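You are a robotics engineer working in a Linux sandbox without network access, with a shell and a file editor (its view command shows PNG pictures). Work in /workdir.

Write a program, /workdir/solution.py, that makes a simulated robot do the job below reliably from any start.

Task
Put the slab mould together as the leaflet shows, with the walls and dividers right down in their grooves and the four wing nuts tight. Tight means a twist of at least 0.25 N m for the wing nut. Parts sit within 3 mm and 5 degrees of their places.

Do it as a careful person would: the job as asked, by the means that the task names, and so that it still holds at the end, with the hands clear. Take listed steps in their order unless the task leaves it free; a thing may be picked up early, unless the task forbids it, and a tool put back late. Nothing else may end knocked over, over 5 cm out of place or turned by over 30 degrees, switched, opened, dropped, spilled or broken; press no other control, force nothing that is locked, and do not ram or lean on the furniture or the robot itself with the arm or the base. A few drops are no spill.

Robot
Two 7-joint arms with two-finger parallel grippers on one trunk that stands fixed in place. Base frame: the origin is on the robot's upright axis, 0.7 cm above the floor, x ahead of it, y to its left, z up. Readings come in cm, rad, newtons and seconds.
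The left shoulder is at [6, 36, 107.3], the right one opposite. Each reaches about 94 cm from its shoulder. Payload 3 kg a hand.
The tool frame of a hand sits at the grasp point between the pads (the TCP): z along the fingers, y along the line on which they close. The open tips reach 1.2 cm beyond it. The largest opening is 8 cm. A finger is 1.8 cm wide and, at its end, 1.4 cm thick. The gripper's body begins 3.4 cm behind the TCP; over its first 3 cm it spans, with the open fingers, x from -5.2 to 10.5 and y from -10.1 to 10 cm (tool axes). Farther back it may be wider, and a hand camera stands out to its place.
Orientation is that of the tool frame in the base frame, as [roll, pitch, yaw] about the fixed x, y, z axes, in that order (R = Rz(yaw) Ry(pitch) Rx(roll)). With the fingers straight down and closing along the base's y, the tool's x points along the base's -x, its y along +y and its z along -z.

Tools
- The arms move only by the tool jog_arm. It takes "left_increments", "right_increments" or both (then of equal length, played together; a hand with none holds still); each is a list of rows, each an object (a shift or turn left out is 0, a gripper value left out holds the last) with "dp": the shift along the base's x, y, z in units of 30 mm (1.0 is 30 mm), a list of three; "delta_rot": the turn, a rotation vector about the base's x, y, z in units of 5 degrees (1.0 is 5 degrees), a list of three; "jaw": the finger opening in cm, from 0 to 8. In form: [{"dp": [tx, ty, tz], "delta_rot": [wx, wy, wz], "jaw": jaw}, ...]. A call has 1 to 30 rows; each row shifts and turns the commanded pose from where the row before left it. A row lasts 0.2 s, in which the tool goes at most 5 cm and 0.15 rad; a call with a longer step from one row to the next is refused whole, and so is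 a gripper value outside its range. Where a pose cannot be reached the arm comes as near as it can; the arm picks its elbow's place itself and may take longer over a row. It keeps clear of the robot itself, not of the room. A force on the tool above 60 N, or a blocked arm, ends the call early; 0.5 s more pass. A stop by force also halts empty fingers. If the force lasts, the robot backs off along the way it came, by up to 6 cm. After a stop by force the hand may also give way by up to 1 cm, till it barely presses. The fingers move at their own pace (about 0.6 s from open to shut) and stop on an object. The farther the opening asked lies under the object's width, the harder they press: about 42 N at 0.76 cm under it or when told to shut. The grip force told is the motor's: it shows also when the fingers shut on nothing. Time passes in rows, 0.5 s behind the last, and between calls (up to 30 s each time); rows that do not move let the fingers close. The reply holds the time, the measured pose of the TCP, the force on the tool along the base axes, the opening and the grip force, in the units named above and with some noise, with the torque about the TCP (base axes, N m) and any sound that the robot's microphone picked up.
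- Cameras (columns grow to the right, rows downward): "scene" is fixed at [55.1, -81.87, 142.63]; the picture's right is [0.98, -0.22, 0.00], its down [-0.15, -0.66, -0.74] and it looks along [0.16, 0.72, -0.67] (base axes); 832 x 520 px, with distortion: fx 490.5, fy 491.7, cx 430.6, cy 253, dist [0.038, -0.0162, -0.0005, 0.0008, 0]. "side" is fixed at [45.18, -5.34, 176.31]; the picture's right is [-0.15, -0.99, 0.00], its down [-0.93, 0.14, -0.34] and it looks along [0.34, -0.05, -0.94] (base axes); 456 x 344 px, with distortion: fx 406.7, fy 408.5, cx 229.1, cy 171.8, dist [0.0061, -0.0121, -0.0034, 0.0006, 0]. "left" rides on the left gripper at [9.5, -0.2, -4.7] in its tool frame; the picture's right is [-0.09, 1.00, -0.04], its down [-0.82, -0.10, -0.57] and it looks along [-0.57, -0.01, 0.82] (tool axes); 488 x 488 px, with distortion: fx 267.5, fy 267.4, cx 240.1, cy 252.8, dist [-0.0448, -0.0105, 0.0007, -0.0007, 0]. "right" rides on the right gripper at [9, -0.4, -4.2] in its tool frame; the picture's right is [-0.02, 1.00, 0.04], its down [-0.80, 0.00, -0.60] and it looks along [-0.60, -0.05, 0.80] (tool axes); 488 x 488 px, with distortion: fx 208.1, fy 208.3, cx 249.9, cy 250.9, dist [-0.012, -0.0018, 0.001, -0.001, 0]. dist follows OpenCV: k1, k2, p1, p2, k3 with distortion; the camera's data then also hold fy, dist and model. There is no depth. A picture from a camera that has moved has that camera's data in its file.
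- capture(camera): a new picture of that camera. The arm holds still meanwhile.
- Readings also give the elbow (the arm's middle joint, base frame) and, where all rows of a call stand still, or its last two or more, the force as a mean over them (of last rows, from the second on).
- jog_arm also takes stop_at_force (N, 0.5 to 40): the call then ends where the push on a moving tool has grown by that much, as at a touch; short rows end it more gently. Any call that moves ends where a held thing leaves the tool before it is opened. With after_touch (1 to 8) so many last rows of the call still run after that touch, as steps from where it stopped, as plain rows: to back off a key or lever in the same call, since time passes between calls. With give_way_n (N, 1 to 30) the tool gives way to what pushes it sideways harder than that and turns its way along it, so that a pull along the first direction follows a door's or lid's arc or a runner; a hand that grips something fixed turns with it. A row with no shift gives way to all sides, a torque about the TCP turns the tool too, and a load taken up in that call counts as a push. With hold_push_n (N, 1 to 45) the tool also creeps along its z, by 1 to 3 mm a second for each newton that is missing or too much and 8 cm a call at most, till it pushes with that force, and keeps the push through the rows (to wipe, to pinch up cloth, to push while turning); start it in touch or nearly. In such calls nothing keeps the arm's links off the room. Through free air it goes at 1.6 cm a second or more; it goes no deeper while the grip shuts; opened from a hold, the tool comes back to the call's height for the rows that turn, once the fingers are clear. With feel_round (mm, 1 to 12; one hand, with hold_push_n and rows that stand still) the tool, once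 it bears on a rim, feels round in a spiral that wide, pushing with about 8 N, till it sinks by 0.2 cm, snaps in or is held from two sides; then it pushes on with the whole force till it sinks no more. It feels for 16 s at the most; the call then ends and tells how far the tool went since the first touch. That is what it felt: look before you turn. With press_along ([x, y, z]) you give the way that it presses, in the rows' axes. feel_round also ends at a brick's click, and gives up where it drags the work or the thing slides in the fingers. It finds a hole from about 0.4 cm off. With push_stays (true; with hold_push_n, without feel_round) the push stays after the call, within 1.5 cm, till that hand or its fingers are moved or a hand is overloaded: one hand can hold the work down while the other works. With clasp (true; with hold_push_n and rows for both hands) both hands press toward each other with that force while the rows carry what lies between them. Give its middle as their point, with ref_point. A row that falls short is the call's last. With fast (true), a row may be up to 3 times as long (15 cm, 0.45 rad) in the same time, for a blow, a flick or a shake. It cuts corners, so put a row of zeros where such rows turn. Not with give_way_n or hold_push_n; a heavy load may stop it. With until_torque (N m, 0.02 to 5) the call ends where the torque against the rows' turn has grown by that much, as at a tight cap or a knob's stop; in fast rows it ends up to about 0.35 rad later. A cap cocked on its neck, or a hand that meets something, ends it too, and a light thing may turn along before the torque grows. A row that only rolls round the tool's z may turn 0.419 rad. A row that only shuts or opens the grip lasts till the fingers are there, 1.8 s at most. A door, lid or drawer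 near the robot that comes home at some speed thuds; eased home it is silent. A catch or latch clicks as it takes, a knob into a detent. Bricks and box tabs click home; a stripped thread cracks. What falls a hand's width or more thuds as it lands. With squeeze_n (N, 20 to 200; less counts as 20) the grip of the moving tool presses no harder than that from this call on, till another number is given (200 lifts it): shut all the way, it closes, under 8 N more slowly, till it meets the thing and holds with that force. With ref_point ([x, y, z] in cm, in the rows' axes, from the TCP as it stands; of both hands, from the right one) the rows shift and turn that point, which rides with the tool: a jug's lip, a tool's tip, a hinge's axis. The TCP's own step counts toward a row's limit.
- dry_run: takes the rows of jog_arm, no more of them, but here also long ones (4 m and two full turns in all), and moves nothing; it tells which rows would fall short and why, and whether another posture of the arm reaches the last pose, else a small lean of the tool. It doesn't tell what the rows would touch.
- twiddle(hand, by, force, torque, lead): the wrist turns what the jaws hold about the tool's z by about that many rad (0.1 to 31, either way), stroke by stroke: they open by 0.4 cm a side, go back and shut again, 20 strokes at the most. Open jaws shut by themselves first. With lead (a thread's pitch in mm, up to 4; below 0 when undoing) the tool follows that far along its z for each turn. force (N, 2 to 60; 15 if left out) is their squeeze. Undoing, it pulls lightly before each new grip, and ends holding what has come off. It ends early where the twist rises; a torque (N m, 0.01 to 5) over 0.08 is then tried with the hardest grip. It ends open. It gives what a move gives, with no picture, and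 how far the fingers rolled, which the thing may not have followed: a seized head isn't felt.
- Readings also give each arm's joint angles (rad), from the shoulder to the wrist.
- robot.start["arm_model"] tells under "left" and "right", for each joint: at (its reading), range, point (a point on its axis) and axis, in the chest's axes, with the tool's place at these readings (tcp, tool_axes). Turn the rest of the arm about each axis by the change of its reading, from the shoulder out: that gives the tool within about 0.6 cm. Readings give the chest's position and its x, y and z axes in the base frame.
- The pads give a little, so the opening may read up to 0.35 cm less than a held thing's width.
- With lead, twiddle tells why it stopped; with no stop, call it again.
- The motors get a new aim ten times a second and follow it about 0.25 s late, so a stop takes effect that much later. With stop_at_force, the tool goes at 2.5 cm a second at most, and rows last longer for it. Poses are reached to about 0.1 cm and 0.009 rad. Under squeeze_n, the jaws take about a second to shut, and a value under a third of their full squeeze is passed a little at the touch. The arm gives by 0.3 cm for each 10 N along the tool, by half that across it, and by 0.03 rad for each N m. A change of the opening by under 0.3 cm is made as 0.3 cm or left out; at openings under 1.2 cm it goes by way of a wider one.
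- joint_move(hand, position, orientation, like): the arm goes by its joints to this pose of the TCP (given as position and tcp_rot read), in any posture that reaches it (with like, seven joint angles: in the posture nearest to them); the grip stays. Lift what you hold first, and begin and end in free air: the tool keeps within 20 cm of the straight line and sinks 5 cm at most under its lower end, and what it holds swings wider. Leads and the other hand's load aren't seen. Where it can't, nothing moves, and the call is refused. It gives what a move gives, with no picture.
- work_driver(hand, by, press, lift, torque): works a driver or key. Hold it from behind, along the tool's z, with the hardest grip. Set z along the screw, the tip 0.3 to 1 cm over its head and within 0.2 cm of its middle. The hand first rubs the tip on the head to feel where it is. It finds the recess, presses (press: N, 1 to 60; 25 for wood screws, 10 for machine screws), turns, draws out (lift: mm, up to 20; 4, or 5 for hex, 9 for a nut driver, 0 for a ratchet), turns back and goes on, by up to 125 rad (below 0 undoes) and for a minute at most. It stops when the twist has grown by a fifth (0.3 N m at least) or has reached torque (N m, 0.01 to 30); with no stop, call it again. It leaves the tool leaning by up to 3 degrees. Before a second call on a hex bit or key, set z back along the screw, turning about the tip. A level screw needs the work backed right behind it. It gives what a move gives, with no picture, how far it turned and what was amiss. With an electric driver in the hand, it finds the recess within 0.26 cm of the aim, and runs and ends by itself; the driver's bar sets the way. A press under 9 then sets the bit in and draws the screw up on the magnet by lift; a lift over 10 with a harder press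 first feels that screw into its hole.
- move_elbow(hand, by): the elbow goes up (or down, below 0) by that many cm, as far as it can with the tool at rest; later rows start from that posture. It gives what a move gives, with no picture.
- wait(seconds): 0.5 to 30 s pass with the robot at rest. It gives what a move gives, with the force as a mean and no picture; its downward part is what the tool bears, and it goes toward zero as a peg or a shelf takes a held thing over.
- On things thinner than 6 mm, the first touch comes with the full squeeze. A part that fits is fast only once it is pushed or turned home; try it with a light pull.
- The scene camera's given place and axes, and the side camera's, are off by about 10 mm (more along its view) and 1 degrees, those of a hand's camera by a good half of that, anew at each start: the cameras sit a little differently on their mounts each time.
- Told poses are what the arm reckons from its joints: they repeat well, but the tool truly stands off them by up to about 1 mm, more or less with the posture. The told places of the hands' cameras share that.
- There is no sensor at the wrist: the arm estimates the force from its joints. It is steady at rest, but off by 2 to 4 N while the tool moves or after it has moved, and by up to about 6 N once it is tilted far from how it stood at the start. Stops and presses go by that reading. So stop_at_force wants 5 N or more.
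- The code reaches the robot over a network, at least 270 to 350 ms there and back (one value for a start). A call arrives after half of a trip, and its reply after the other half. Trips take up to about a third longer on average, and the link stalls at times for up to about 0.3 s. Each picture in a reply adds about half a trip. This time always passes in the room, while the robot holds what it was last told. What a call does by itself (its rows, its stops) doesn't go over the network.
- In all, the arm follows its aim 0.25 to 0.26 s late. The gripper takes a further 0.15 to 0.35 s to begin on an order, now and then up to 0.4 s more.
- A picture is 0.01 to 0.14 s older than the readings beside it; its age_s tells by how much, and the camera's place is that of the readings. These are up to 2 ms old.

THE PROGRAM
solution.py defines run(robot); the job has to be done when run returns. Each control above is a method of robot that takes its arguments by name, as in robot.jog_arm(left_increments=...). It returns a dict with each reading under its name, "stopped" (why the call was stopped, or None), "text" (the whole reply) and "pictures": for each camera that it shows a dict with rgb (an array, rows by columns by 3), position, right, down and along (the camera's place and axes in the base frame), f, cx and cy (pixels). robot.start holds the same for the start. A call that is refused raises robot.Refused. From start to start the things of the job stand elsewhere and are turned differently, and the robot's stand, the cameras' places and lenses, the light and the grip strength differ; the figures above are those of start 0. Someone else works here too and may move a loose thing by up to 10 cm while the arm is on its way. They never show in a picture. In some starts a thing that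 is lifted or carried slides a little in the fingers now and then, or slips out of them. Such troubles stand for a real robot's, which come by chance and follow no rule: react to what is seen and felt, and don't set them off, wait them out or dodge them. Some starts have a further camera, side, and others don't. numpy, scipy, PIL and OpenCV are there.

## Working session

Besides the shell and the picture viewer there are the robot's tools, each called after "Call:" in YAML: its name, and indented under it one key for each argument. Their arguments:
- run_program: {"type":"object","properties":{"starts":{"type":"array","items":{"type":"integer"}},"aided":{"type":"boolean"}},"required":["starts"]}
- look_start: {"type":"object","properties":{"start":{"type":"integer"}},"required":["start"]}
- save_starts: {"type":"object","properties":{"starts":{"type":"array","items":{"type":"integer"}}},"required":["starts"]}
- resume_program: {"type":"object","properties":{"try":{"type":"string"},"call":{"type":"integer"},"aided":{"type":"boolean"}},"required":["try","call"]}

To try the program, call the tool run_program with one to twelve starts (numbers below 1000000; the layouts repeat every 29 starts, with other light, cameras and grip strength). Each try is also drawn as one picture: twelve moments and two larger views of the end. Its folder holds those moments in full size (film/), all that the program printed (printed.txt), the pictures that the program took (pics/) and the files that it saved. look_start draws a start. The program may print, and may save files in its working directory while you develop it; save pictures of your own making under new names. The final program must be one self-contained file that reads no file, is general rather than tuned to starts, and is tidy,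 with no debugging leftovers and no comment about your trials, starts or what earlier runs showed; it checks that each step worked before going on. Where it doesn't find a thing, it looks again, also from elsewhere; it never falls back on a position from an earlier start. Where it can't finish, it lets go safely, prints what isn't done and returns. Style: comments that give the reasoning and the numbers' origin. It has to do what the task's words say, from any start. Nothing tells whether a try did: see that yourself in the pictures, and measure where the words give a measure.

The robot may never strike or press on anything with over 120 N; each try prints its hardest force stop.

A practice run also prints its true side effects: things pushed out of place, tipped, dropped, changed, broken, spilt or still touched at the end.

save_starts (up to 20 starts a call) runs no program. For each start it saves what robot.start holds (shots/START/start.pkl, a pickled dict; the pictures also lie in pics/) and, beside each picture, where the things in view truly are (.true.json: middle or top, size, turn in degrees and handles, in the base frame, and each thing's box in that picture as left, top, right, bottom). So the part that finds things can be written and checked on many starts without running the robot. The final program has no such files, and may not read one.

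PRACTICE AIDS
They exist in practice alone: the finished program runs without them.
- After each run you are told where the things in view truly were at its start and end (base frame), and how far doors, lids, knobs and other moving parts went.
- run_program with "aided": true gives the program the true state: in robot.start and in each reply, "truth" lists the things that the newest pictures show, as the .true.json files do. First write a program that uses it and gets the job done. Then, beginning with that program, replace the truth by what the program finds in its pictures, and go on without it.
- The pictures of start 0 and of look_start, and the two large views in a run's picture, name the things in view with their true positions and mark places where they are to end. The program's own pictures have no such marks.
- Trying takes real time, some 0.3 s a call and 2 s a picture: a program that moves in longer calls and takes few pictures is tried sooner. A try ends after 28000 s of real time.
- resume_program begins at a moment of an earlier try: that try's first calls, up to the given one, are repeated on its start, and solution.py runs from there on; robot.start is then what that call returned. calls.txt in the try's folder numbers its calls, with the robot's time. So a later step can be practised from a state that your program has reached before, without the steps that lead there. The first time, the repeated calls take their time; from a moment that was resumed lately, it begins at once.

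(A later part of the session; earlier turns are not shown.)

Call:
run_program:
  starts: [262,264,266,267,269,271,273,274,276,278,279,280]
  aided: true

```text
start 262: the program ran to its end; ended at 2915 s after 1189 calls; force stops 0; side effects: none; picture: runs/037_start262/film.png
truly, at the start (base frame, cm): slab mould base middle [73.9, -12.9, 79.2], turned 0.0 degrees; long mould wall middle [76.7, 29.0, 78.1], turned 173.0 degrees; short mould wall middle [81.1, 18.5, 78.1], turned 173.0 degrees; long white divider middle [70.3, -29.8, 77.8], turned 179.0 degrees; short blue divider middle [68.6, -38.6, 77.8], turned -173.0 degrees; clamp bar middle [70.0, -45.4, 76.1], turned 179.0 degrees; long mould wall middle [76.2, 24.3, 78.1], turned 173.0 degrees; short mould wall middle [80.6, 13.8, 78.1], turned -7.0 degrees; long white divider middle [68.1, -33.9, 77.8], turned 164.0 degrees; short blue divider middle [70.1, -41.7, 77.8], turned 179.0 degrees; clamp bar middle [70.0, -49.6, 76.1], turned 179.0 degrees; wing nut middle [68.8, 19.1, 76.5], turned 9.0 degrees; wing nut middle [68.7, 13.6, 76.5], turned 156.0 degrees; wing nut middle [62.1, 19.1, 76.2], turned -25.0 degrees; wing nut middle [62.4, 14.9, 76.5], turned -179.0 degrees; wall board middle [75.8, 21.5, 75.8], turned -97.0 degrees
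truly, at the end (base frame, cm): slab mould base middle [66.4, -1.1, 79.2], turned 0.0 degrees; long mould wall middle [66.4, 6.7, 79.0], turned 0.0 degrees; short mould wall middle [77.0, -1.1, 79.0], turned 90.0 degrees; long white divider middle [66.5, 1.3, 79.2], turned 180.0 degrees; short blue divider middle [63.1, -1.1, 79.2], turned -90.0 degrees; clamp bar middle [76.9, -1.2, 82.2], turned -90.0 degrees; long mould wall middle [66.3, -8.9, 79.0], turned 0.0 degrees; short mould wall middle [55.8, -1.1, 79.0], turned -90.0 degrees; long white divider middle [66.4, -3.6, 79.2], turned 180.0 degrees; short blue divider middle [69.8, -1.1, 79.2], turned -90.0 degrees; clamp bar middle [55.9, -1.1, 82.2], turned -90.0 degrees; wing nut middle [55.8, -10.8, 83.8], turned 104.0 degrees; wing nut middle [77.0, 8.5, 83.8], turned -121.0 degrees; wing nut middle [55.8, 8.6, 83.8], turned -46.0 degrees; wing nut middle [76.9, -10.8, 83.8], turned 121.0 degrees; divider board middle [70.1, -39.2, 75.8], turned -91.0 degrees
Trying again: the left hand did not arrive: stopped in row 8 (left hand): the held thing left the tool; the commanded pose is now the measured one
Trying again: the right hand did not arrive: stopped in row 13 (right hand): the held thing left the tool; the commanded pose is now the measured one

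start 264: the program ran to its end; ended at 2890 s after 1171 calls; force stops 0; side effects: none; picture: runs/037_start264/film.png
truly, at the start (base frame, cm): slab mould base middle [77.9, -3.8, 78.2], turned -175.0 degrees; long mould wall middle [75.5, 34.1, 77.0], turned -166.0 degrees; short mould wall middle [83.7, 25.5, 77.0], turned -166.0 degrees; long white divider middle [72.3, -25.3, 76.7], turned -165.0 degrees; short blue divider middle [74.4, -33.3, 76.7], turned -166.0 degrees; clamp bar middle [75.5, -41.5, 74.9], turned -169.0 degrees; long mould wall middle [76.7, 29.3, 77.0], turned -166.0 degrees; short mould wall middle [84.9, 20.8, 77.0], turned 14.0 degrees; long white divider middle [74.8, -28.4, 76.7], turned -170.0 degrees; short blue divider middle [75.4, -37.2, 76.7], turned -165.0 degrees; clamp bar middle [85.9, -43.3, 74.9], turned -167.0 degrees; wing nut middle [71.3, 21.4, 75.3], turned 105.0 degrees; wing nut middle [73.5, 15.6, 75.0], turned 132.0 degrees; wing nut middle [67.3, 23.4, 75.3], turned -107.0 degrees; wing nut middle [64.7, 14.5, 75.0], turned 41.0 degrees; wall board middle [77.4, 26.5, 74.6], turned -76.0 degrees
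truly, at the end (base frame, cm): slab mould base middle [66.8, -5.5, 78.2], turned -165.0 degrees; long mould wall middle [68.9, -13.4, 77.9], turned 15.0 degrees; short mould wall middle [77.5, -2.6, 77.9], turned 105.0 degrees; long white divider middle [66.2, -3.0, 78.2], turned -165.0 degrees; short blue divider middle [63.4, -6.4, 78.2], turned -75.0 degrees; clamp bar middle [56.2, -8.4, 81.3], turned -75.0 degrees; long mould wall middle [64.7, 2.3, 77.9], turned -165.0 degrees; short mould wall middle [56.1, -8.3, 77.9], turned -75.0 degrees; long white divider middle [67.5, -7.9, 78.2], turned -165.0 degrees; short blue divider middle [70.3, -4.5, 78.2], turned -75.0 degrees; clamp bar middle [77.4, -2.6, 81.3], turned -75.0 degrees; wing nut middle [58.8, -18.2, 83.0], turned -171.0 degrees; wing nut middle [74.8, 7.1, 83.0], turned 19.0 degrees; wing nut middle [53.5, 1.4, 83.0], turned 67.0 degrees; wing nut middle [80.1, -12.4, 83.0], turned 23.0 degrees; divider board middle [74.8, -34.8, 74.6], turned -75.0 degrees
Trying again: the left hand did not arrive: stopped in row 2 (left hand): the held thing left the tool; the commanded pose is now the measured one
Trying again: the clamp bar has moved

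start 266: the program ran to its end; ended at 2598 s after 1099 calls; force stops 0; side effects: none; picture: runs/037_start266/film.png
truly, at the start (base frame, cm): slab mould base middle [75.2, -1.2, 77.6], turned -78.0 degrees; long mould wall middle [70.7, 37.2, 76.5], turned 177.0 degrees; short mould wall middle [75.8, 27.3, 76.5], turned 177.0 degrees; long white divider middle [74.4, -22.4, 76.2], turned -161.0 degrees; short blue divider middle [76.9, -29.8, 76.2], turned -161.0 degrees; clamp bar middle [77.8, -37.1, 74.5], turned -162.0 degrees; long mould wall middle [70.5, 32.6, 76.5], turned 177.0 degrees; short mould wall middle [75.5, 22.7, 76.5], turned -3.0 degrees; long white divider middle [74.8, -28.1, 76.2], turned -160.0 degrees; short blue divider middle [77.7, -32.4, 76.2], turned -162.0 degrees; clamp bar middle [79.3, -40.9, 74.5], turned -165.0 degrees; wing nut middle [64.0, 25.2, 74.9], turned -62.0 degrees; wing nut middle [65.6, 17.6, 73.9], turned -145.0 degrees; wing nut middle [52.6, 24.3, 73.9], turned -55.0 degrees; wing nut middle [56.1, 16.5, 73.9], turned -156.0 degrees; wall board middle [70.3, 29.9, 74.2], turned -93.0 degrees
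truly, at the end (base frame, cm): slab mould base middle [67.5, -3.3, 77.6], turned -79.0 degrees; long mould wall middle [75.0, -1.8, 77.4], turned 101.0 degrees; short mould wall middle [69.4, -13.5, 77.4], turned 11.0 degrees; long white divider middle [69.9, -2.8, 77.6], turned -79.0 degrees; short blue divider middle [68.2, -6.5, 77.6], turned -169.0 degrees; clamp bar middle [65.5, 7.0, 80.5], turned -169.0 degrees; long mould wall middle [59.9, -4.7, 77.4], turned -79.0 degrees; short mould wall middle [65.5, 7.0, 77.4], turned -169.0 degrees; long white divider middle [65.2, -3.7, 77.6], turned -79.0 degrees; short blue divider middle [66.9, 0.0, 77.6], turned -169.0 degrees; clamp bar middle [69.4, -13.5, 80.5], turned -169.0 degrees; wing nut middle [60.1, -15.3, 82.1], turned -89.0 degrees; wing nut middle [74.9, 8.8, 82.1], turned -37.0 degrees; wing nut middle [78.8, -11.7, 82.1], turned 114.0 degrees; wing nut middle [56.1, 5.2, 82.1], turned -62.0 degrees; wall board middle [70.4, 29.8, 74.2], turned -93.0 degrees
Trying again: the wing nut has moved

start 267: the program ran to its end; ended at 2843 s after 1217 calls; force stops 0; side effects: none; picture: runs/037_start267/film.png
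truly, at the start (base frame, cm): slab mould base middle [77.1, -1.5, 77.9], turned -75.0 degrees; long mould wall middle [71.1, 34.4, 76.8], turned -168.0 degrees; short mould wall middle [78.9, 25.8, 76.8], turned -168.0 degrees; long white divider middle [76.1, -22.6, 76.4], turned -162.0 degrees; short blue divider middle [77.8, -29.2, 76.4], turned 16.0 degrees; clamp bar middle [81.1, -37.8, 74.7], turned -162.0 degrees; long mould wall middle [72.1, 29.7, 76.8], turned -168.0 degrees; short mould wall middle [79.9, 21.1, 76.8], turned 12.0 degrees; long white divider middle [77.4, -26.5, 76.4], turned -162.0 degrees; short blue divider middle [80.9, -35.2, 76.4], turned -162.0 degrees; clamp bar middle [85.7, -41.7, 74.7], turned -171.0 degrees; wing nut middle [66.8, 20.8, 75.1], turned -6.0 degrees; wing nut middle [67.9, 15.6, 74.8], turned 85.0 degrees; wing nut middle [57.2, 24.7, 74.2], turned 127.0 degrees; wing nut middle [61.9, 20.7, 74.8], turned 107.0 degrees; wall board middle [72.7, 26.9, 74.4], turned -78.0 degrees
truly, at the end (base frame, cm): slab mould base middle [67.4, -3.5, 77.9], turned -81.0 degrees; long mould wall middle [75.3, -2.2, 77.6], turned 99.0 degrees; short mould wall middle [65.7, 7.2, 77.6], turned -171.0 degrees; long white divider middle [69.9, -3.0, 77.9], turned -81.0 degrees; short blue divider middle [66.8, 0.0, 77.9], turned 10.0 degrees; clamp bar middle [69.2, -14.1, 80.9], turned -171.0 degrees; long mould wall middle [59.6, -4.8, 77.6], turned -81.0 degrees; short mould wall middle [69.2, -14.2, 77.6], turned 9.0 degrees; long white divider middle [65.0, -3.8, 77.9], turned -81.0 degrees; short blue divider middle [68.0, -6.8, 77.9], turned -171.0 degrees; clamp bar middle [65.7, 7.2, 80.9], turned -171.0 degrees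; wing nut middle [59.4, -15.7, 82.6], turned -54.0 degrees; wing nut middle [55.9, 5.6, 82.5], turned -122.0 degrees; wing nut middle [75.4, 8.8, 82.6], turned 173.0 degrees; wing nut middle [78.9, -12.5, 82.6], turned 128.0 degrees; wall board middle [73.6, 27.0, 74.4], turned -78.0 degrees
Trying again: the left hand did not arrive: stopped in row 20 (left hand): the held thing left the tool; the commanded pose is now the measured one
Trying again: the left hand did not arrive: stopped in row 5 (left hand): the held thing left the tool; the commanded pose is now the measured one

start 269: the program ran to its end; ended at 2544 s after 1033 calls; force stops 0; side effects: none; picture: runs/037_start269/film.png
truly, at the start (base frame, cm): slab mould base middle [74.1, 7.3, 78.3], turned 98.0 degrees; long mould wall middle [73.1, 46.9, 77.2], turned -173.0 degrees; short mould wall middle [79.9, 37.7, 77.2], turned -173.0 degrees; long white divider middle [74.3, -13.5, 76.9], turned -172.0 degrees; short blue divider middle [74.3, -22.7, 76.9], turned -2.0 degrees; clamp bar middle [76.1, -28.8, 75.2], turned 177.0 degrees; long mould wall middle [73.6, 42.2, 77.2], turned -173.0 degrees; short mould wall middle [80.5, 33.0, 77.2], turned 7.0 degrees; long white divider middle [75.1, -17.6, 76.9], turned 177.0 degrees; short blue divider middle [74.7, -25.6, 76.9], turned 177.0 degrees; clamp bar middle [75.0, -33.2, 75.2], turned 175.0 degrees; wing nut middle [68.8, 37.7, 75.6], turned -47.0 degrees; wing nut middle [67.9, 31.5, 75.6], turned -3.0 degrees; wing nut middle [57.1, 37.6, 74.4], turned -161.0 degrees; wing nut middle [58.6, 30.1, 74.5], turned 154.0 degrees; divider board middle [74.8, -23.1, 74.9], turned -93.0 degrees
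truly, at the end (base frame, cm): slab mould base middle [63.8, 5.6, 78.3], turned 99.0 degrees; long mould wall middle [71.6, 6.8, 78.1], turned 99.0 degrees; short mould wall middle [62.2, 16.3, 78.1], turned -172.0 degrees; long white divider middle [61.4, 5.3, 78.3], turned -81.0 degrees; short blue divider middle [63.3, 9.1, 78.3], turned 9.0 degrees; clamp bar middle [65.4, -5.0, 81.4], turned -172.0 degrees; long mould wall middle [56.0, 4.5, 78.1], turned -81.0 degrees; short mould wall middle [65.4, -5.0, 78.1], turned 8.0 degrees; long white divider middle [66.3, 6.1, 78.3], turned -81.0 degrees; short blue divider middle [64.3, 2.3, 78.3], turned -171.0 degrees; clamp bar middle [62.2, 16.2, 81.4], turned -171.0 degrees; wing nut middle [55.7, -6.5, 83.0], turned -171.0 degrees; wing nut middle [71.9, 17.7, 83.0], turned -168.0 degrees; wing nut middle [52.5, 14.7, 83.0], turned -1.0 degrees; wing nut middle [75.1, -3.5, 83.0], turned -163.0 degrees; wall board middle [74.5, 39.6, 74.9], turned -83.0 degrees

start 271: the program ran to its end; ended at 3123 s after 1228 calls; force stops 0; side effects: none; picture: runs/037_start271/film.png
truly, at the start (base frame, cm): slab mould base middle [81.6, 12.9, 77.9], turned -95.0 degrees; long mould wall middle [79.6, 49.2, 76.7], turned -179.0 degrees; short mould wall middle [86.2, 40.8, 76.7], turned -179.0 degrees; long white divider middle [80.9, -11.3, 76.4], turned -153.0 degrees; short blue divider middle [83.5, -18.2, 76.4], turned 13.0 degrees; clamp bar middle [83.8, -25.8, 74.6], turned -171.0 degrees; long mould wall middle [79.7, 44.2, 76.7], turned -179.0 degrees; short mould wall middle [85.9, 34.0, 76.7], turned 1.0 degrees; long white divider middle [83.9, -14.5, 76.4], turned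 -163.0 degrees; short blue divider middle [84.9, -20.5, 76.4], turned -174.0 degrees; clamp bar middle [86.1, -30.5, 74.6], turned -168.0 degrees; wing nut middle [72.0, 37.0, 75.0], turned 45.0 degrees; wing nut middle [70.7, 31.9, 74.7], turned -167.0 degrees; wing nut middle [66.6, 38.2, 75.0], turned 165.0 degrees; wing nut middle [64.1, 29.5, 73.9], turned 170.0 degrees; wall board middle [79.8, 41.2, 74.3], turned -89.0 degrees
truly, at the end (base frame, cm): slab mould base middle [65.6, 8.4, 77.7], turned -93.0 degrees; long mould wall middle [73.8, 7.9, 77.7], turned 87.0 degrees; short mould wall middle [64.9, -2.8, 77.4], turned -3.0 degrees; long white divider middle [63.0, 8.6, 77.7], turned -93.0 degrees; short blue divider middle [65.4, 4.9, 77.7], turned 177.0 degrees; clamp bar middle [65.0, -2.8, 80.9], turned 177.0 degrees; long mould wall middle [57.4, 8.9, 77.3], turned -93.0 degrees; short mould wall middle [66.3, 19.6, 77.5], turned 177.0 degrees; long white divider middle [68.2, 8.3, 77.8], turned -93.0 degrees; short blue divider middle [65.8, 12.1, 77.7], turned 177.0 degrees; clamp bar middle [66.1, 19.5, 80.9], turned 177.0 degrees; wing nut middle [54.7, -2.2, 82.3], turned -179.0 degrees; wing nut middle [75.1, -3.3, 82.8], turned -164.0 degrees; wing nut middle [76.3, 19.0, 82.8], turned 39.0 degrees; wing nut middle [55.9, 20.1, 82.4], turned -169.0 degrees; wall board middle [79.8, 41.2, 74.3], turned -89.0 degrees
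Trying again: the left hand did not arrive: stopped in row 3 (left hand): the held thing left the tool; the commanded pose is now the measured one
Trying again: the other hand missed the short wall
Trying again: the right hand did not arrive: stopped in row 5 (right hand): the held thing left the tool; the commanded pose is now the measured one
Trying again: the white divider has moved

start 273: the program ran to its end; ended at 2329 s after 985 calls; force stops 0; side effects: none; picture: runs/037_start273/film.png
truly, at the start (base frame, cm): slab mould base middle [75.2, -1.3, 78.2], turned -105.0 degrees; long mould wall middle [72.8, 36.0, 77.1], turned -177.0 degrees; short mould wall middle [78.9, 26.7, 77.1], turned -177.0 degrees; long white divider middle [72.8, -21.6, 76.8], turned 176.0 degrees; short blue divider middle [71.0, -29.0, 76.8], turned 176.0 degrees; clamp bar middle [70.8, -38.4, 75.1], turned -6.0 degrees; long mould wall middle [73.1, 31.4, 77.1], turned -177.0 degrees; short mould wall middle [78.8, 24.0, 77.1], turned 2.0 degrees; long white divider middle [70.8, -25.7, 76.8], turned -2.0 degrees; short blue divider middle [71.1, -35.5, 76.8], turned 177.0 degrees; clamp bar middle [71.7, -43.3, 75.1], turned -179.0 degrees; wing nut middle [68.5, 25.8, 75.5], turned 175.0 degrees; wing nut middle [68.6, 20.1, 75.5], turned -173.0 degrees; wing nut middle [59.5, 23.9, 75.2], turned 1.0 degrees; wing nut middle [59.4, 20.3, 75.2], turned -48.0 degrees; divider board middle [71.3, -33.1, 74.8], turned -93.0 degrees
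truly, at the end (base frame, cm): slab mould base middle [64.2, -1.1, 78.2], turned -106.0 degrees; long mould wall middle [71.6, -3.2, 78.0], turned 74.0 degrees; short mould wall middle [61.3, -11.2, 78.0], turned -16.0 degrees; long white divider middle [66.5, -1.7, 78.2], turned -106.0 degrees; short blue divider middle [65.1, 2.1, 78.2], turned 164.0 degrees; clamp bar middle [67.1, 8.9, 81.1], turned -16.0 degrees; long mould wall middle [56.8, 0.9, 78.0], turned -106.0 degrees; short mould wall middle [67.0, 8.9, 78.0], turned 164.0 degrees; long white divider middle [61.9, -0.4, 78.2], turned 74.0 degrees; short blue divider middle [63.2, -4.3, 78.2], turned 164.0 degrees; clamp bar middle [61.4, -11.2, 81.1], turned -16.0 degrees; wing nut middle [52.2, -8.6, 82.7], turned 172.0 degrees; wing nut middle [76.2, 6.3, 82.7], turned -167.0 degrees; wing nut middle [70.5, -13.8, 82.7], turned 158.0 degrees; wing nut middle [57.8, 11.5, 82.7], turned 11.0 degrees; wall board middle [73.0, 28.7, 74.8], turned -87.0 degrees

start 274: the program ran to its end; ended at 3179 s after 1237 calls; force stops 0; side effects: none; picture: runs/037_start274/film.png
truly, at the start (base frame, cm): slab mould base middle [76.8, 4.7, 78.6], turned -163.0 degrees; long mould wall middle [77.3, 41.8, 77.5], turned 179.0 degrees; short mould wall middle [82.8, 31.8, 77.5], turned 179.0 degrees; long white divider middle [73.1, -17.5, 77.1], turned -165.0 degrees; short blue divider middle [73.3, -24.2, 77.1], turned 180.0 degrees; clamp bar middle [76.4, -31.3, 75.4], turned -163.0 degrees; long mould wall middle [77.2, 37.1, 77.5], turned 179.0 degrees; short mould wall middle [82.7, 29.2, 77.5], turned -2.0 degrees; long white divider middle [74.3, -20.1, 77.1], turned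 -164.0 degrees; short blue divider middle [76.5, -27.7, 77.1], turned -164.0 degrees; clamp bar middle [79.7, -34.3, 75.4], turned -165.0 degrees; wing nut middle [70.9, 31.0, 75.8], turned 117.0 degrees; wing nut middle [70.8, 23.2, 74.8], turned 78.0 degrees; wing nut middle [64.7, 33.6, 75.8], turned 103.0 degrees; wing nut middle [60.1, 29.1, 74.8], turned -45.0 degrees; wall board middle [77.2, 34.3, 75.1], turned -91.0 degrees
truly, at the end (base frame, cm): slab mould base middle [65.1, -3.5, 78.6], turned -163.0 degrees; long mould wall middle [67.3, -11.0, 78.3], turned 17.0 degrees; short mould wall middle [54.9, -6.6, 78.3], turned -73.0 degrees; long white divider middle [64.4, -1.1, 78.6], turned 17.0 degrees; short blue divider middle [68.3, -2.5, 78.6], turned -74.0 degrees; clamp bar middle [54.9, -6.6, 81.6], turned -73.0 degrees; long mould wall middle [62.8, 4.0, 78.3], turned -163.0 degrees; short mould wall middle [75.3, -0.4, 78.3], turned 107.0 degrees; long white divider middle [65.7, -5.8, 78.6], turned -163.0 degrees; short blue divider middle [61.8, -4.5, 78.6], turned -74.0 degrees; clamp bar middle [75.2, -0.4, 81.6], turned -73.0 degrees; wing nut middle [57.7, -15.9, 83.2], turned -52.0 degrees; wing nut middle [78.1, -9.7, 83.2], turned 102.0 degrees; wing nut middle [52.1, 2.8, 83.2], turned -15.0 degrees; wing nut middle [72.4, 8.9, 83.2], turned 131.0 degrees; wall board middle [76.9, 34.6, 75.1], turned -92.0 degrees
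Trying again: the right hand did not arrive: stopped in row 7 (right hand): the held thing left the tool; the commanded pose is now the measured one
Trying again: the right hand did not arrive: stopped in row 2 (right hand): the held thing left the tool; the commanded pose is now the measured one
Trying again: the left hand did not arrive: stopped in row 6 (left hand): the held thing left the tool; the commanded pose is now the measured one

start 276: the program ran to its end; ended at 2223 s after 957 calls; force stops 0; side effects: none; picture: runs/037_start276/film.png
truly, at the start (base frame, cm): slab mould base middle [77.9, 7.5, 78.7], turned -91.0 degrees; long mould wall middle [72.9, 45.7, 77.5], turned -171.0 degrees; short mould wall middle [80.6, 36.1, 77.5], turned -171.0 degrees; long white divider middle [76.6, -13.8, 77.2], turned 157.0 degrees; short blue divider middle [75.9, -24.6, 77.2], turned 165.0 degrees; clamp bar middle [74.3, -31.0, 75.4], turned 165.0 degrees; long mould wall middle [73.7, 40.7, 77.5], turned -171.0 degrees; short mould wall middle [81.4, 31.1, 77.5], turned 9.0 degrees; long white divider middle [77.0, -18.7, 77.2], turned 168.0 degrees; short blue divider middle [75.2, -27.0, 77.2], turned 168.0 degrees; clamp bar middle [73.4, -35.4, 75.4], turned 168.0 degrees; wing nut middle [70.7, 33.6, 75.8], turned 95.0 degrees; wing nut middle [67.6, 29.3, 75.8], turned -178.0 degrees; wing nut middle [60.5, 31.9, 75.8], turned -107.0 degrees; wing nut middle [67.0, 25.9, 75.5], turned -6.0 degrees; wall board middle [74.2, 37.7, 75.0], turned -81.0 degrees
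truly, at the end (base frame, cm): slab mould base middle [65.4, 7.6, 78.7], turned -92.0 degrees; long mould wall middle [73.8, 7.4, 78.5], turned 88.0 degrees; short mould wall middle [65.8, 19.1, 78.5], turned 178.0 degrees; long white divider middle [62.8, 7.8, 78.7], turned 88.0 degrees; short blue divider middle [65.3, 4.0, 78.7], turned 178.0 degrees; clamp bar middle [65.7, 19.0, 81.9], turned -2.0 degrees; long mould wall middle [57.1, 7.9, 78.5], turned -92.0 degrees; short mould wall middle [65.1, -3.8, 78.5], turned -2.0 degrees; long white divider middle [68.1, 7.6, 78.7], turned -92.0 degrees; short blue divider middle [65.5, 11.4, 78.7], turned 179.0 degrees; clamp bar middle [65.1, -3.8, 81.9], turned 178.0 degrees; wing nut middle [54.6, -3.4, 83.7], turned -80.0 degrees; wing nut middle [55.3, 19.3, 83.7], turned 127.0 degrees; wing nut middle [76.2, 18.7, 83.7], turned 107.0 degrees; wing nut middle [75.5, -4.1, 83.7], turned 137.0 degrees; wall board middle [74.3, 37.7, 75.0], turned -81.0 degrees

start 278: the program ran to its end; ended at 1115 s after 426 calls; force stops 0; side effects: none; picture: runs/037_start278/film.png
truly, at the start (base frame, cm): slab mould base middle [73.4, -4.1, 78.8], turned -3.0 degrees; long mould wall middle [73.3, 35.9, 77.7], turned 172.0 degrees; short mould wall middle [77.5, 25.2, 77.7], turned 172.0 degrees; long white divider middle [77.6, -23.3, 77.4], turned -176.0 degrees; short blue divider middle [75.9, -31.4, 77.4], turned 8.0 degrees; clamp bar middle [74.1, -39.4, 75.7], turned 176.0 degrees; long mould wall middle [72.6, 31.2, 77.7], turned 172.0 degrees; short mould wall middle [76.9, 20.4, 77.7], turned -8.0 degrees; long white divider middle [76.3, -27.4, 77.4], turned -177.0 degrees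; short blue divider middle [75.5, -35.4, 77.4], turned 175.0 degrees; clamp bar middle [74.7, -43.4, 75.7], turned 175.0 degrees; wing nut middle [67.7, 26.4, 75.8], turned -96.0 degrees; wing nut middle [64.8, 23.9, 76.0], turned 130.0 degrees; wing nut middle [55.4, 25.4, 75.0], turned 101.0 degrees; wing nut middle [63.6, 15.7, 75.0], turned -175.0 degrees; wall board middle [72.2, 28.3, 75.3], turned -98.0 degrees
truly, at the end (base frame, cm): slab mould base middle [65.5, -0.2, 78.8], turned -2.0 degrees; long mould wall middle [65.1, -8.2, 78.6], turned -2.0 degrees; short mould wall middle [76.3, -0.6, 78.6], turned 88.0 degrees; long white divider middle [65.4, -2.7, 78.8], turned 178.0 degrees; short blue divider middle [70.5, -18.2, 74.9], turned -6.0 degrees; clamp bar middle [74.1, -39.4, 75.7], turned 176.0 degrees; long mould wall middle [65.8, 7.7, 78.6], turned 178.0 degrees; short mould wall middle [54.6, 0.2, 78.6], turned -92.0 degrees; long white divider middle [65.6, 2.3, 78.8], turned 178.0 degrees; short blue divider middle [62.0, 0.0, 78.8], turned -92.0 degrees; clamp bar middle [74.7, -43.4, 75.7], turned 174.0 degrees; wing nut middle [67.7, 26.6, 75.7], turned -96.0 degrees; wing nut middle [64.8, 23.9, 76.0], turned 130.0 degrees; wing nut middle [55.4, 25.4, 75.0], turned 101.0 degrees; wing nut middle [63.6, 15.7, 75.0], turned -175.0 degrees; wall board middle [72.2, 28.3, 75.3], turned -98.0 degrees
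Trying again: the right hand did not arrive: stopped in row 10 (right hand): the held thing left the tool; the commanded pose is now the measured one
Trying again: found no way to stand the blue divider up
Trying again: found no way to stand the blue divider up
Trying again: found no way to stand the blue divider up
Trying again: found no way to stand the blue divider up
Trying again: found no way to stand the blue divider up
Trying again: found no way to stand the blue divider up
Trying again: found no way to stand the blue divider up
Trying again: found no way to stand the blue divider up
Not done: blue divider, 1 of 2 not in place
Not done: clamp bar, 2 of 2 not in place
Not done: wing nut, 4 of 4 not in place

start 279: the program ran to its end; ended at 2935 s after 1179 calls; force stops 0; side effects: none; picture: runs/037_start279/film.png
truly, at the start (base frame, cm): slab mould base middle [78.2, 8.7, 77.7], turned -94.0 degrees; long mould wall middle [77.1, 45.1, 76.5], turned 178.0 degrees; short mould wall middle [83.4, 34.7, 76.5], turned 178.0 degrees; long white divider middle [76.7, -12.0, 76.2], turned -174.0 degrees; short blue divider middle [77.4, -17.9, 76.2], turned -174.0 degrees; clamp bar middle [75.3, -27.9, 74.5], turned 176.0 degrees; long mould wall middle [76.8, 40.2, 76.5], turned 178.0 degrees; short mould wall middle [83.3, 29.8, 76.5], turned -2.0 degrees; long white divider middle [77.1, -16.0, 76.2], turned -174.0 degrees; short blue divider middle [78.5, -22.2, 76.2], turned 180.0 degrees; clamp bar middle [83.4, -33.0, 74.5], turned 177.0 degrees; wing nut middle [68.8, 36.9, 74.9], turned -56.0 degrees; wing nut middle [70.8, 27.4, 74.0], turned 177.0 degrees; wing nut middle [63.3, 36.2, 74.6], turned 5.0 degrees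; wing nut middle [63.3, 32.6, 74.9], turned -180.0 degrees; divider board middle [77.6, -21.6, 74.1], turned -84.0 degrees
truly, at the end (base frame, cm): slab mould base middle [65.3, 6.6, 77.7], turned -94.0 degrees; long mould wall middle [73.3, 6.0, 77.4], turned 86.0 degrees; short mould wall middle [66.1, 17.5, 77.4], turned 176.0 degrees; long white divider middle [67.8, 6.5, 77.7], turned -94.0 degrees; short blue divider middle [65.1, 3.2, 77.7], turned -4.0 degrees; clamp bar middle [64.5, -4.3, 80.7], turned 176.0 degrees; long mould wall middle [57.3, 7.2, 77.4], turned -94.0 degrees; short mould wall middle [64.6, -4.2, 77.4], turned -4.0 degrees; long white divider middle [62.8, 6.9, 77.7], turned -94.0 degrees; short blue divider middle [65.6, 10.2, 77.7], turned -5.0 degrees; clamp bar middle [66.1, 17.4, 80.7], turned 176.0 degrees; wing nut middle [54.6, -3.5, 82.4], turned 3.0 degrees; wing nut middle [56.1, 18.2, 82.4], turned 11.0 degrees; wing nut middle [74.4, -5.0, 82.4], turned 30.0 degrees; wing nut middle [76.0, 16.7, 82.4], turned -124.0 degrees; wall board middle [77.3, 37.3, 74.1], turned -92.0 degrees
Trying again: the right hand did not arrive: stopped in row 2 (right hand): the held thing left the tool; the commanded pose is now the measured one
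Trying again: the clamp bar has moved
Trying again: the left hand did not arrive: stopped in row 1 (left hand): the held thing left the tool; the commanded pose is now the measured one

start 280: the program ran to its end; ended at 1131 s after 471 calls; force stops 0; side effects: none; picture: runs/037_start280/film.png
truly, at the start (base frame, cm): slab mould base middle [77.7, -8.9, 78.7], turned -86.0 degrees; long mould wall middle [69.4, 29.3, 77.6], turned -173.0 degrees; short mould wall middle [76.2, 21.9, 77.6], turned -173.0 degrees; long white divider middle [70.6, -27.4, 77.3], turned -173.0 degrees; short blue divider middle [73.4, -37.0, 77.3], turned 166.0 degrees; clamp bar middle [72.3, -45.4, 75.6], turned -179.0 degrees; long mould wall middle [70.0, 24.6, 77.6], turned -173.0 degrees; short mould wall middle [76.9, 15.3, 77.6], turned 7.0 degrees; long white divider middle [73.2, -33.0, 77.3], turned -176.0 degrees; short blue divider middle [73.6, -41.0, 77.3], turned -177.0 degrees; clamp bar middle [74.1, -49.0, 75.6], turned -177.0 degrees; wing nut middle [63.3, 18.7, 76.0], turned 163.0 degrees; wing nut middle [66.8, 14.5, 75.7], turned -111.0 degrees; wing nut middle [58.7, 18.8, 76.0], turned 131.0 degrees; wing nut middle [58.7, 13.6, 76.0], turned 21.0 degrees; divider board middle [73.5, -38.6, 75.3], turned -87.0 degrees
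truly, at the end (base frame, cm): slab mould base middle [66.5, -6.3, 78.7], turned -87.0 degrees; long mould wall middle [58.6, -6.7, 78.5], turned -87.0 degrees; short mould wall middle [67.1, -17.0, 78.5], turned 3.0 degrees; long white divider middle [64.1, -6.4, 78.7], turned -87.0 degrees; short blue divider middle [66.3, -2.9, 78.7], turned -177.0 degrees; clamp bar middle [67.2, -17.0, 81.8], turned -177.0 degrees; long mould wall middle [74.4, -5.9, 78.5], turned 93.0 degrees; short mould wall middle [66.0, 4.5, 78.5], turned -177.0 degrees; long white divider middle [69.0, -6.2, 78.7], turned -87.0 degrees; short blue divider middle [66.8, -9.7, 78.7], turned -177.0 degrees; clamp bar middle [66.0, 4.4, 81.8], turned -177.0 degrees; wing nut middle [57.3, -17.6, 83.9], turned -41.0 degrees; wing nut middle [66.7, 14.3, 75.7], turned -111.0 degrees; wing nut middle [58.7, 18.7, 76.0], turned 131.0 degrees; wing nut middle [58.7, 13.6, 76.0], turned 21.0 degrees; divider board middle [73.5, -38.6, 75.3], turned -87.0 degrees
Trying again: no free way for the left hand
Trying again: no free way for the left hand
Trying again: no free way for the left hand
Trying again: no free way for the left hand
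Trying again: no free way for the left hand
Trying again: no free way for the left hand
Trying again: no free way for the left hand
Trying again: no free way for the left hand
Trying again: no free way for the left hand
Not done: wing nut, 3 of 4 not in place
Not done: wing nut, 1 not known to be tight
```

```bash
cd /workdir && ls && ls src dev && wc -l src/* && cat lg.sh && ./lg.sh 037_start280 200 | tail -40
```

```text
build.sh
dev
lg.sh
pics
resume.sh
runs
shots
solution.py
src
start0
dev:
at.py
cachelost.py
cal.pkl
cal0.py
calls.py
cases
collect1.py
collect2.py
cp.py
drops.py
e1.py
e2.py
e3.py
e4.py
e5.py
e6.py
e7.py
ed.py
fallen.py
fit.py
geo.py
kin.py
lay.png
lay.py
lib0.py
lost.py
m0.png
m1.png
m2.png
main.py
meas1.py
meas2.py
meas3.py
mont.py
mount0.pkl
nf_old.py
nutpicks.py
nutview.py
off.py
pins.py
plan31.py
planlost.py
plans.py
plans_dbg.py
replay.py
scene010_start0.pkl
scene010_start1.pkl
scene010_start10.pkl
scene010_start12.pkl
scene010_start13.pkl
scene010_start14.pkl
scene010_start16.pkl
scene010_start25.pkl
scene010_start3.pkl
scene010_start4.pkl
scene010_start6.pkl
scene010_start7.pkl
scene014_start11.pkl
scene014_start15.pkl
scene014_start2.pkl
scene014_start8.pkl
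scene014_start9.pkl
scene020_start34.pkl
scene020_start46.pkl
scene020_start47.pkl
scene020_start48.pkl
scene020_start49.pkl
scene020_start50.pkl
scene020_start51.pkl
scene020_start52.pkl
scene020_start53.pkl
scene020_start55.pkl
scene020_start56.pkl
scene020_start57.pkl
scene022_start29.pkl
scene022_start33.pkl
scene022_start36.pkl
scene022_start40.pkl
scene022_start43.pkl
scene022_start75.pkl
scene022_start77.pkl
scenes.py
smoke.py
summ.py
t1.py
t2.py
tboard.py
tfall.py
tfall2.py
tilt.py
tlost.py
two.sh
v.png
v2.png
view.py
vis0.py
wrap.py
x1.py
x10.py
x11.py
x2.py
x3.py
x4.py
x5.py
x6.py
x7.py
x8.py
x9.py

src:
a_geom.py
b1_shapes.py
b2_view.py
b3_search.py
c_arm.py
d_scene.py
e_handling.py
f_job.py
   100 src/a_geom.py
   180 src/b1_shapes.py
   238 src/b2_view.py
   461 src/b3_search.py
   250 src/c_arm.py
   321 src/d_scene.py
   448 src/e_handling.py
   679 src/f_job.py
  2677 total
#!/bin/bash
grep -v "  found\|^.\{6,7\} mould\|update\|part edges\|as much as was asked\| plans \|slab fit\| there " runs/$1/log.txt | sed 's/np.float64//g; s/  */ /g; s/\[ /[/g' | cut -c1-${2:-170}
1115.8 CHECKPOINT 466 ('wing nut',) cpu 142
1115.8 TROUBLE no free way for the left hand
1115.8 CHECKPOINT 466 ('wing nut',) cpu 142
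1115.8 TROUBLE no free way for the left hand
1115.8 CHECKPOINT 466 ('wing nut',) cpu 142
1115.8 TROUBLE no free way for the left hand
1115.8 CHECKPOINT 466 ('wing nut',) cpu 142
1115.8 TROUBLE no free way for the left hand
1115.8 CHECKPOINT 466 ('wing nut',) cpu 142
1115.8 TROUBLE no free way for the left hand
1115.8 CHECKPOINT 466 ('wing nut',) cpu 142
1115.8 TROUBLE no free way for the left hand
1115.8 Traceback (most recent call last):
 File "solution.py", line 2622, in persist
 self.recover()
 ~~~~~~~~~~~~^^
 File "solution.py", line 2610, in recover
 self.park(arm.other)
 ~~~~~~~~~^^^^^^^^^^^
 File "solution.py", line 1364, in park
 self.travel(arm, self.rest(arm))
 ~~~~~~~~~~~^^^^^^^^^^^^^^^^^^^^^
 File "solution.py", line 1334, in travel
 raise Trouble(f"no free way for the {arm.name} hand")
<run_path>.Trouble: no free way for the left hand

During handling of the above exception, another exception occurred:

Traceback (most recent call last):
 File "solution.py", line 2755, in run
 try: J.assemble(); log('DONE')
 ~~~~~~~~~~^^
 File "solution.py", line 2649, in assemble
 self.persist(self.next_step, lambda count=count: len(self.placed) >= count, 16)
 ~~~~~~~~~~~~^^^^^^^^^^^^^^^^^^^^^^^^^^^^^^^^^^^^^^^^^^^^^^^^^^^^^^^^^^^^^^^^^^^
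 File "solution.py", line 2628, in persist
 if self.troubles>MAX_TROUBLES: raise KeyError('too many troubles') #D
 ^^^^^^^^^^^^^^^^^^^^^^^^^^^^^^^^^^^
KeyError: 'too many troubles'
```

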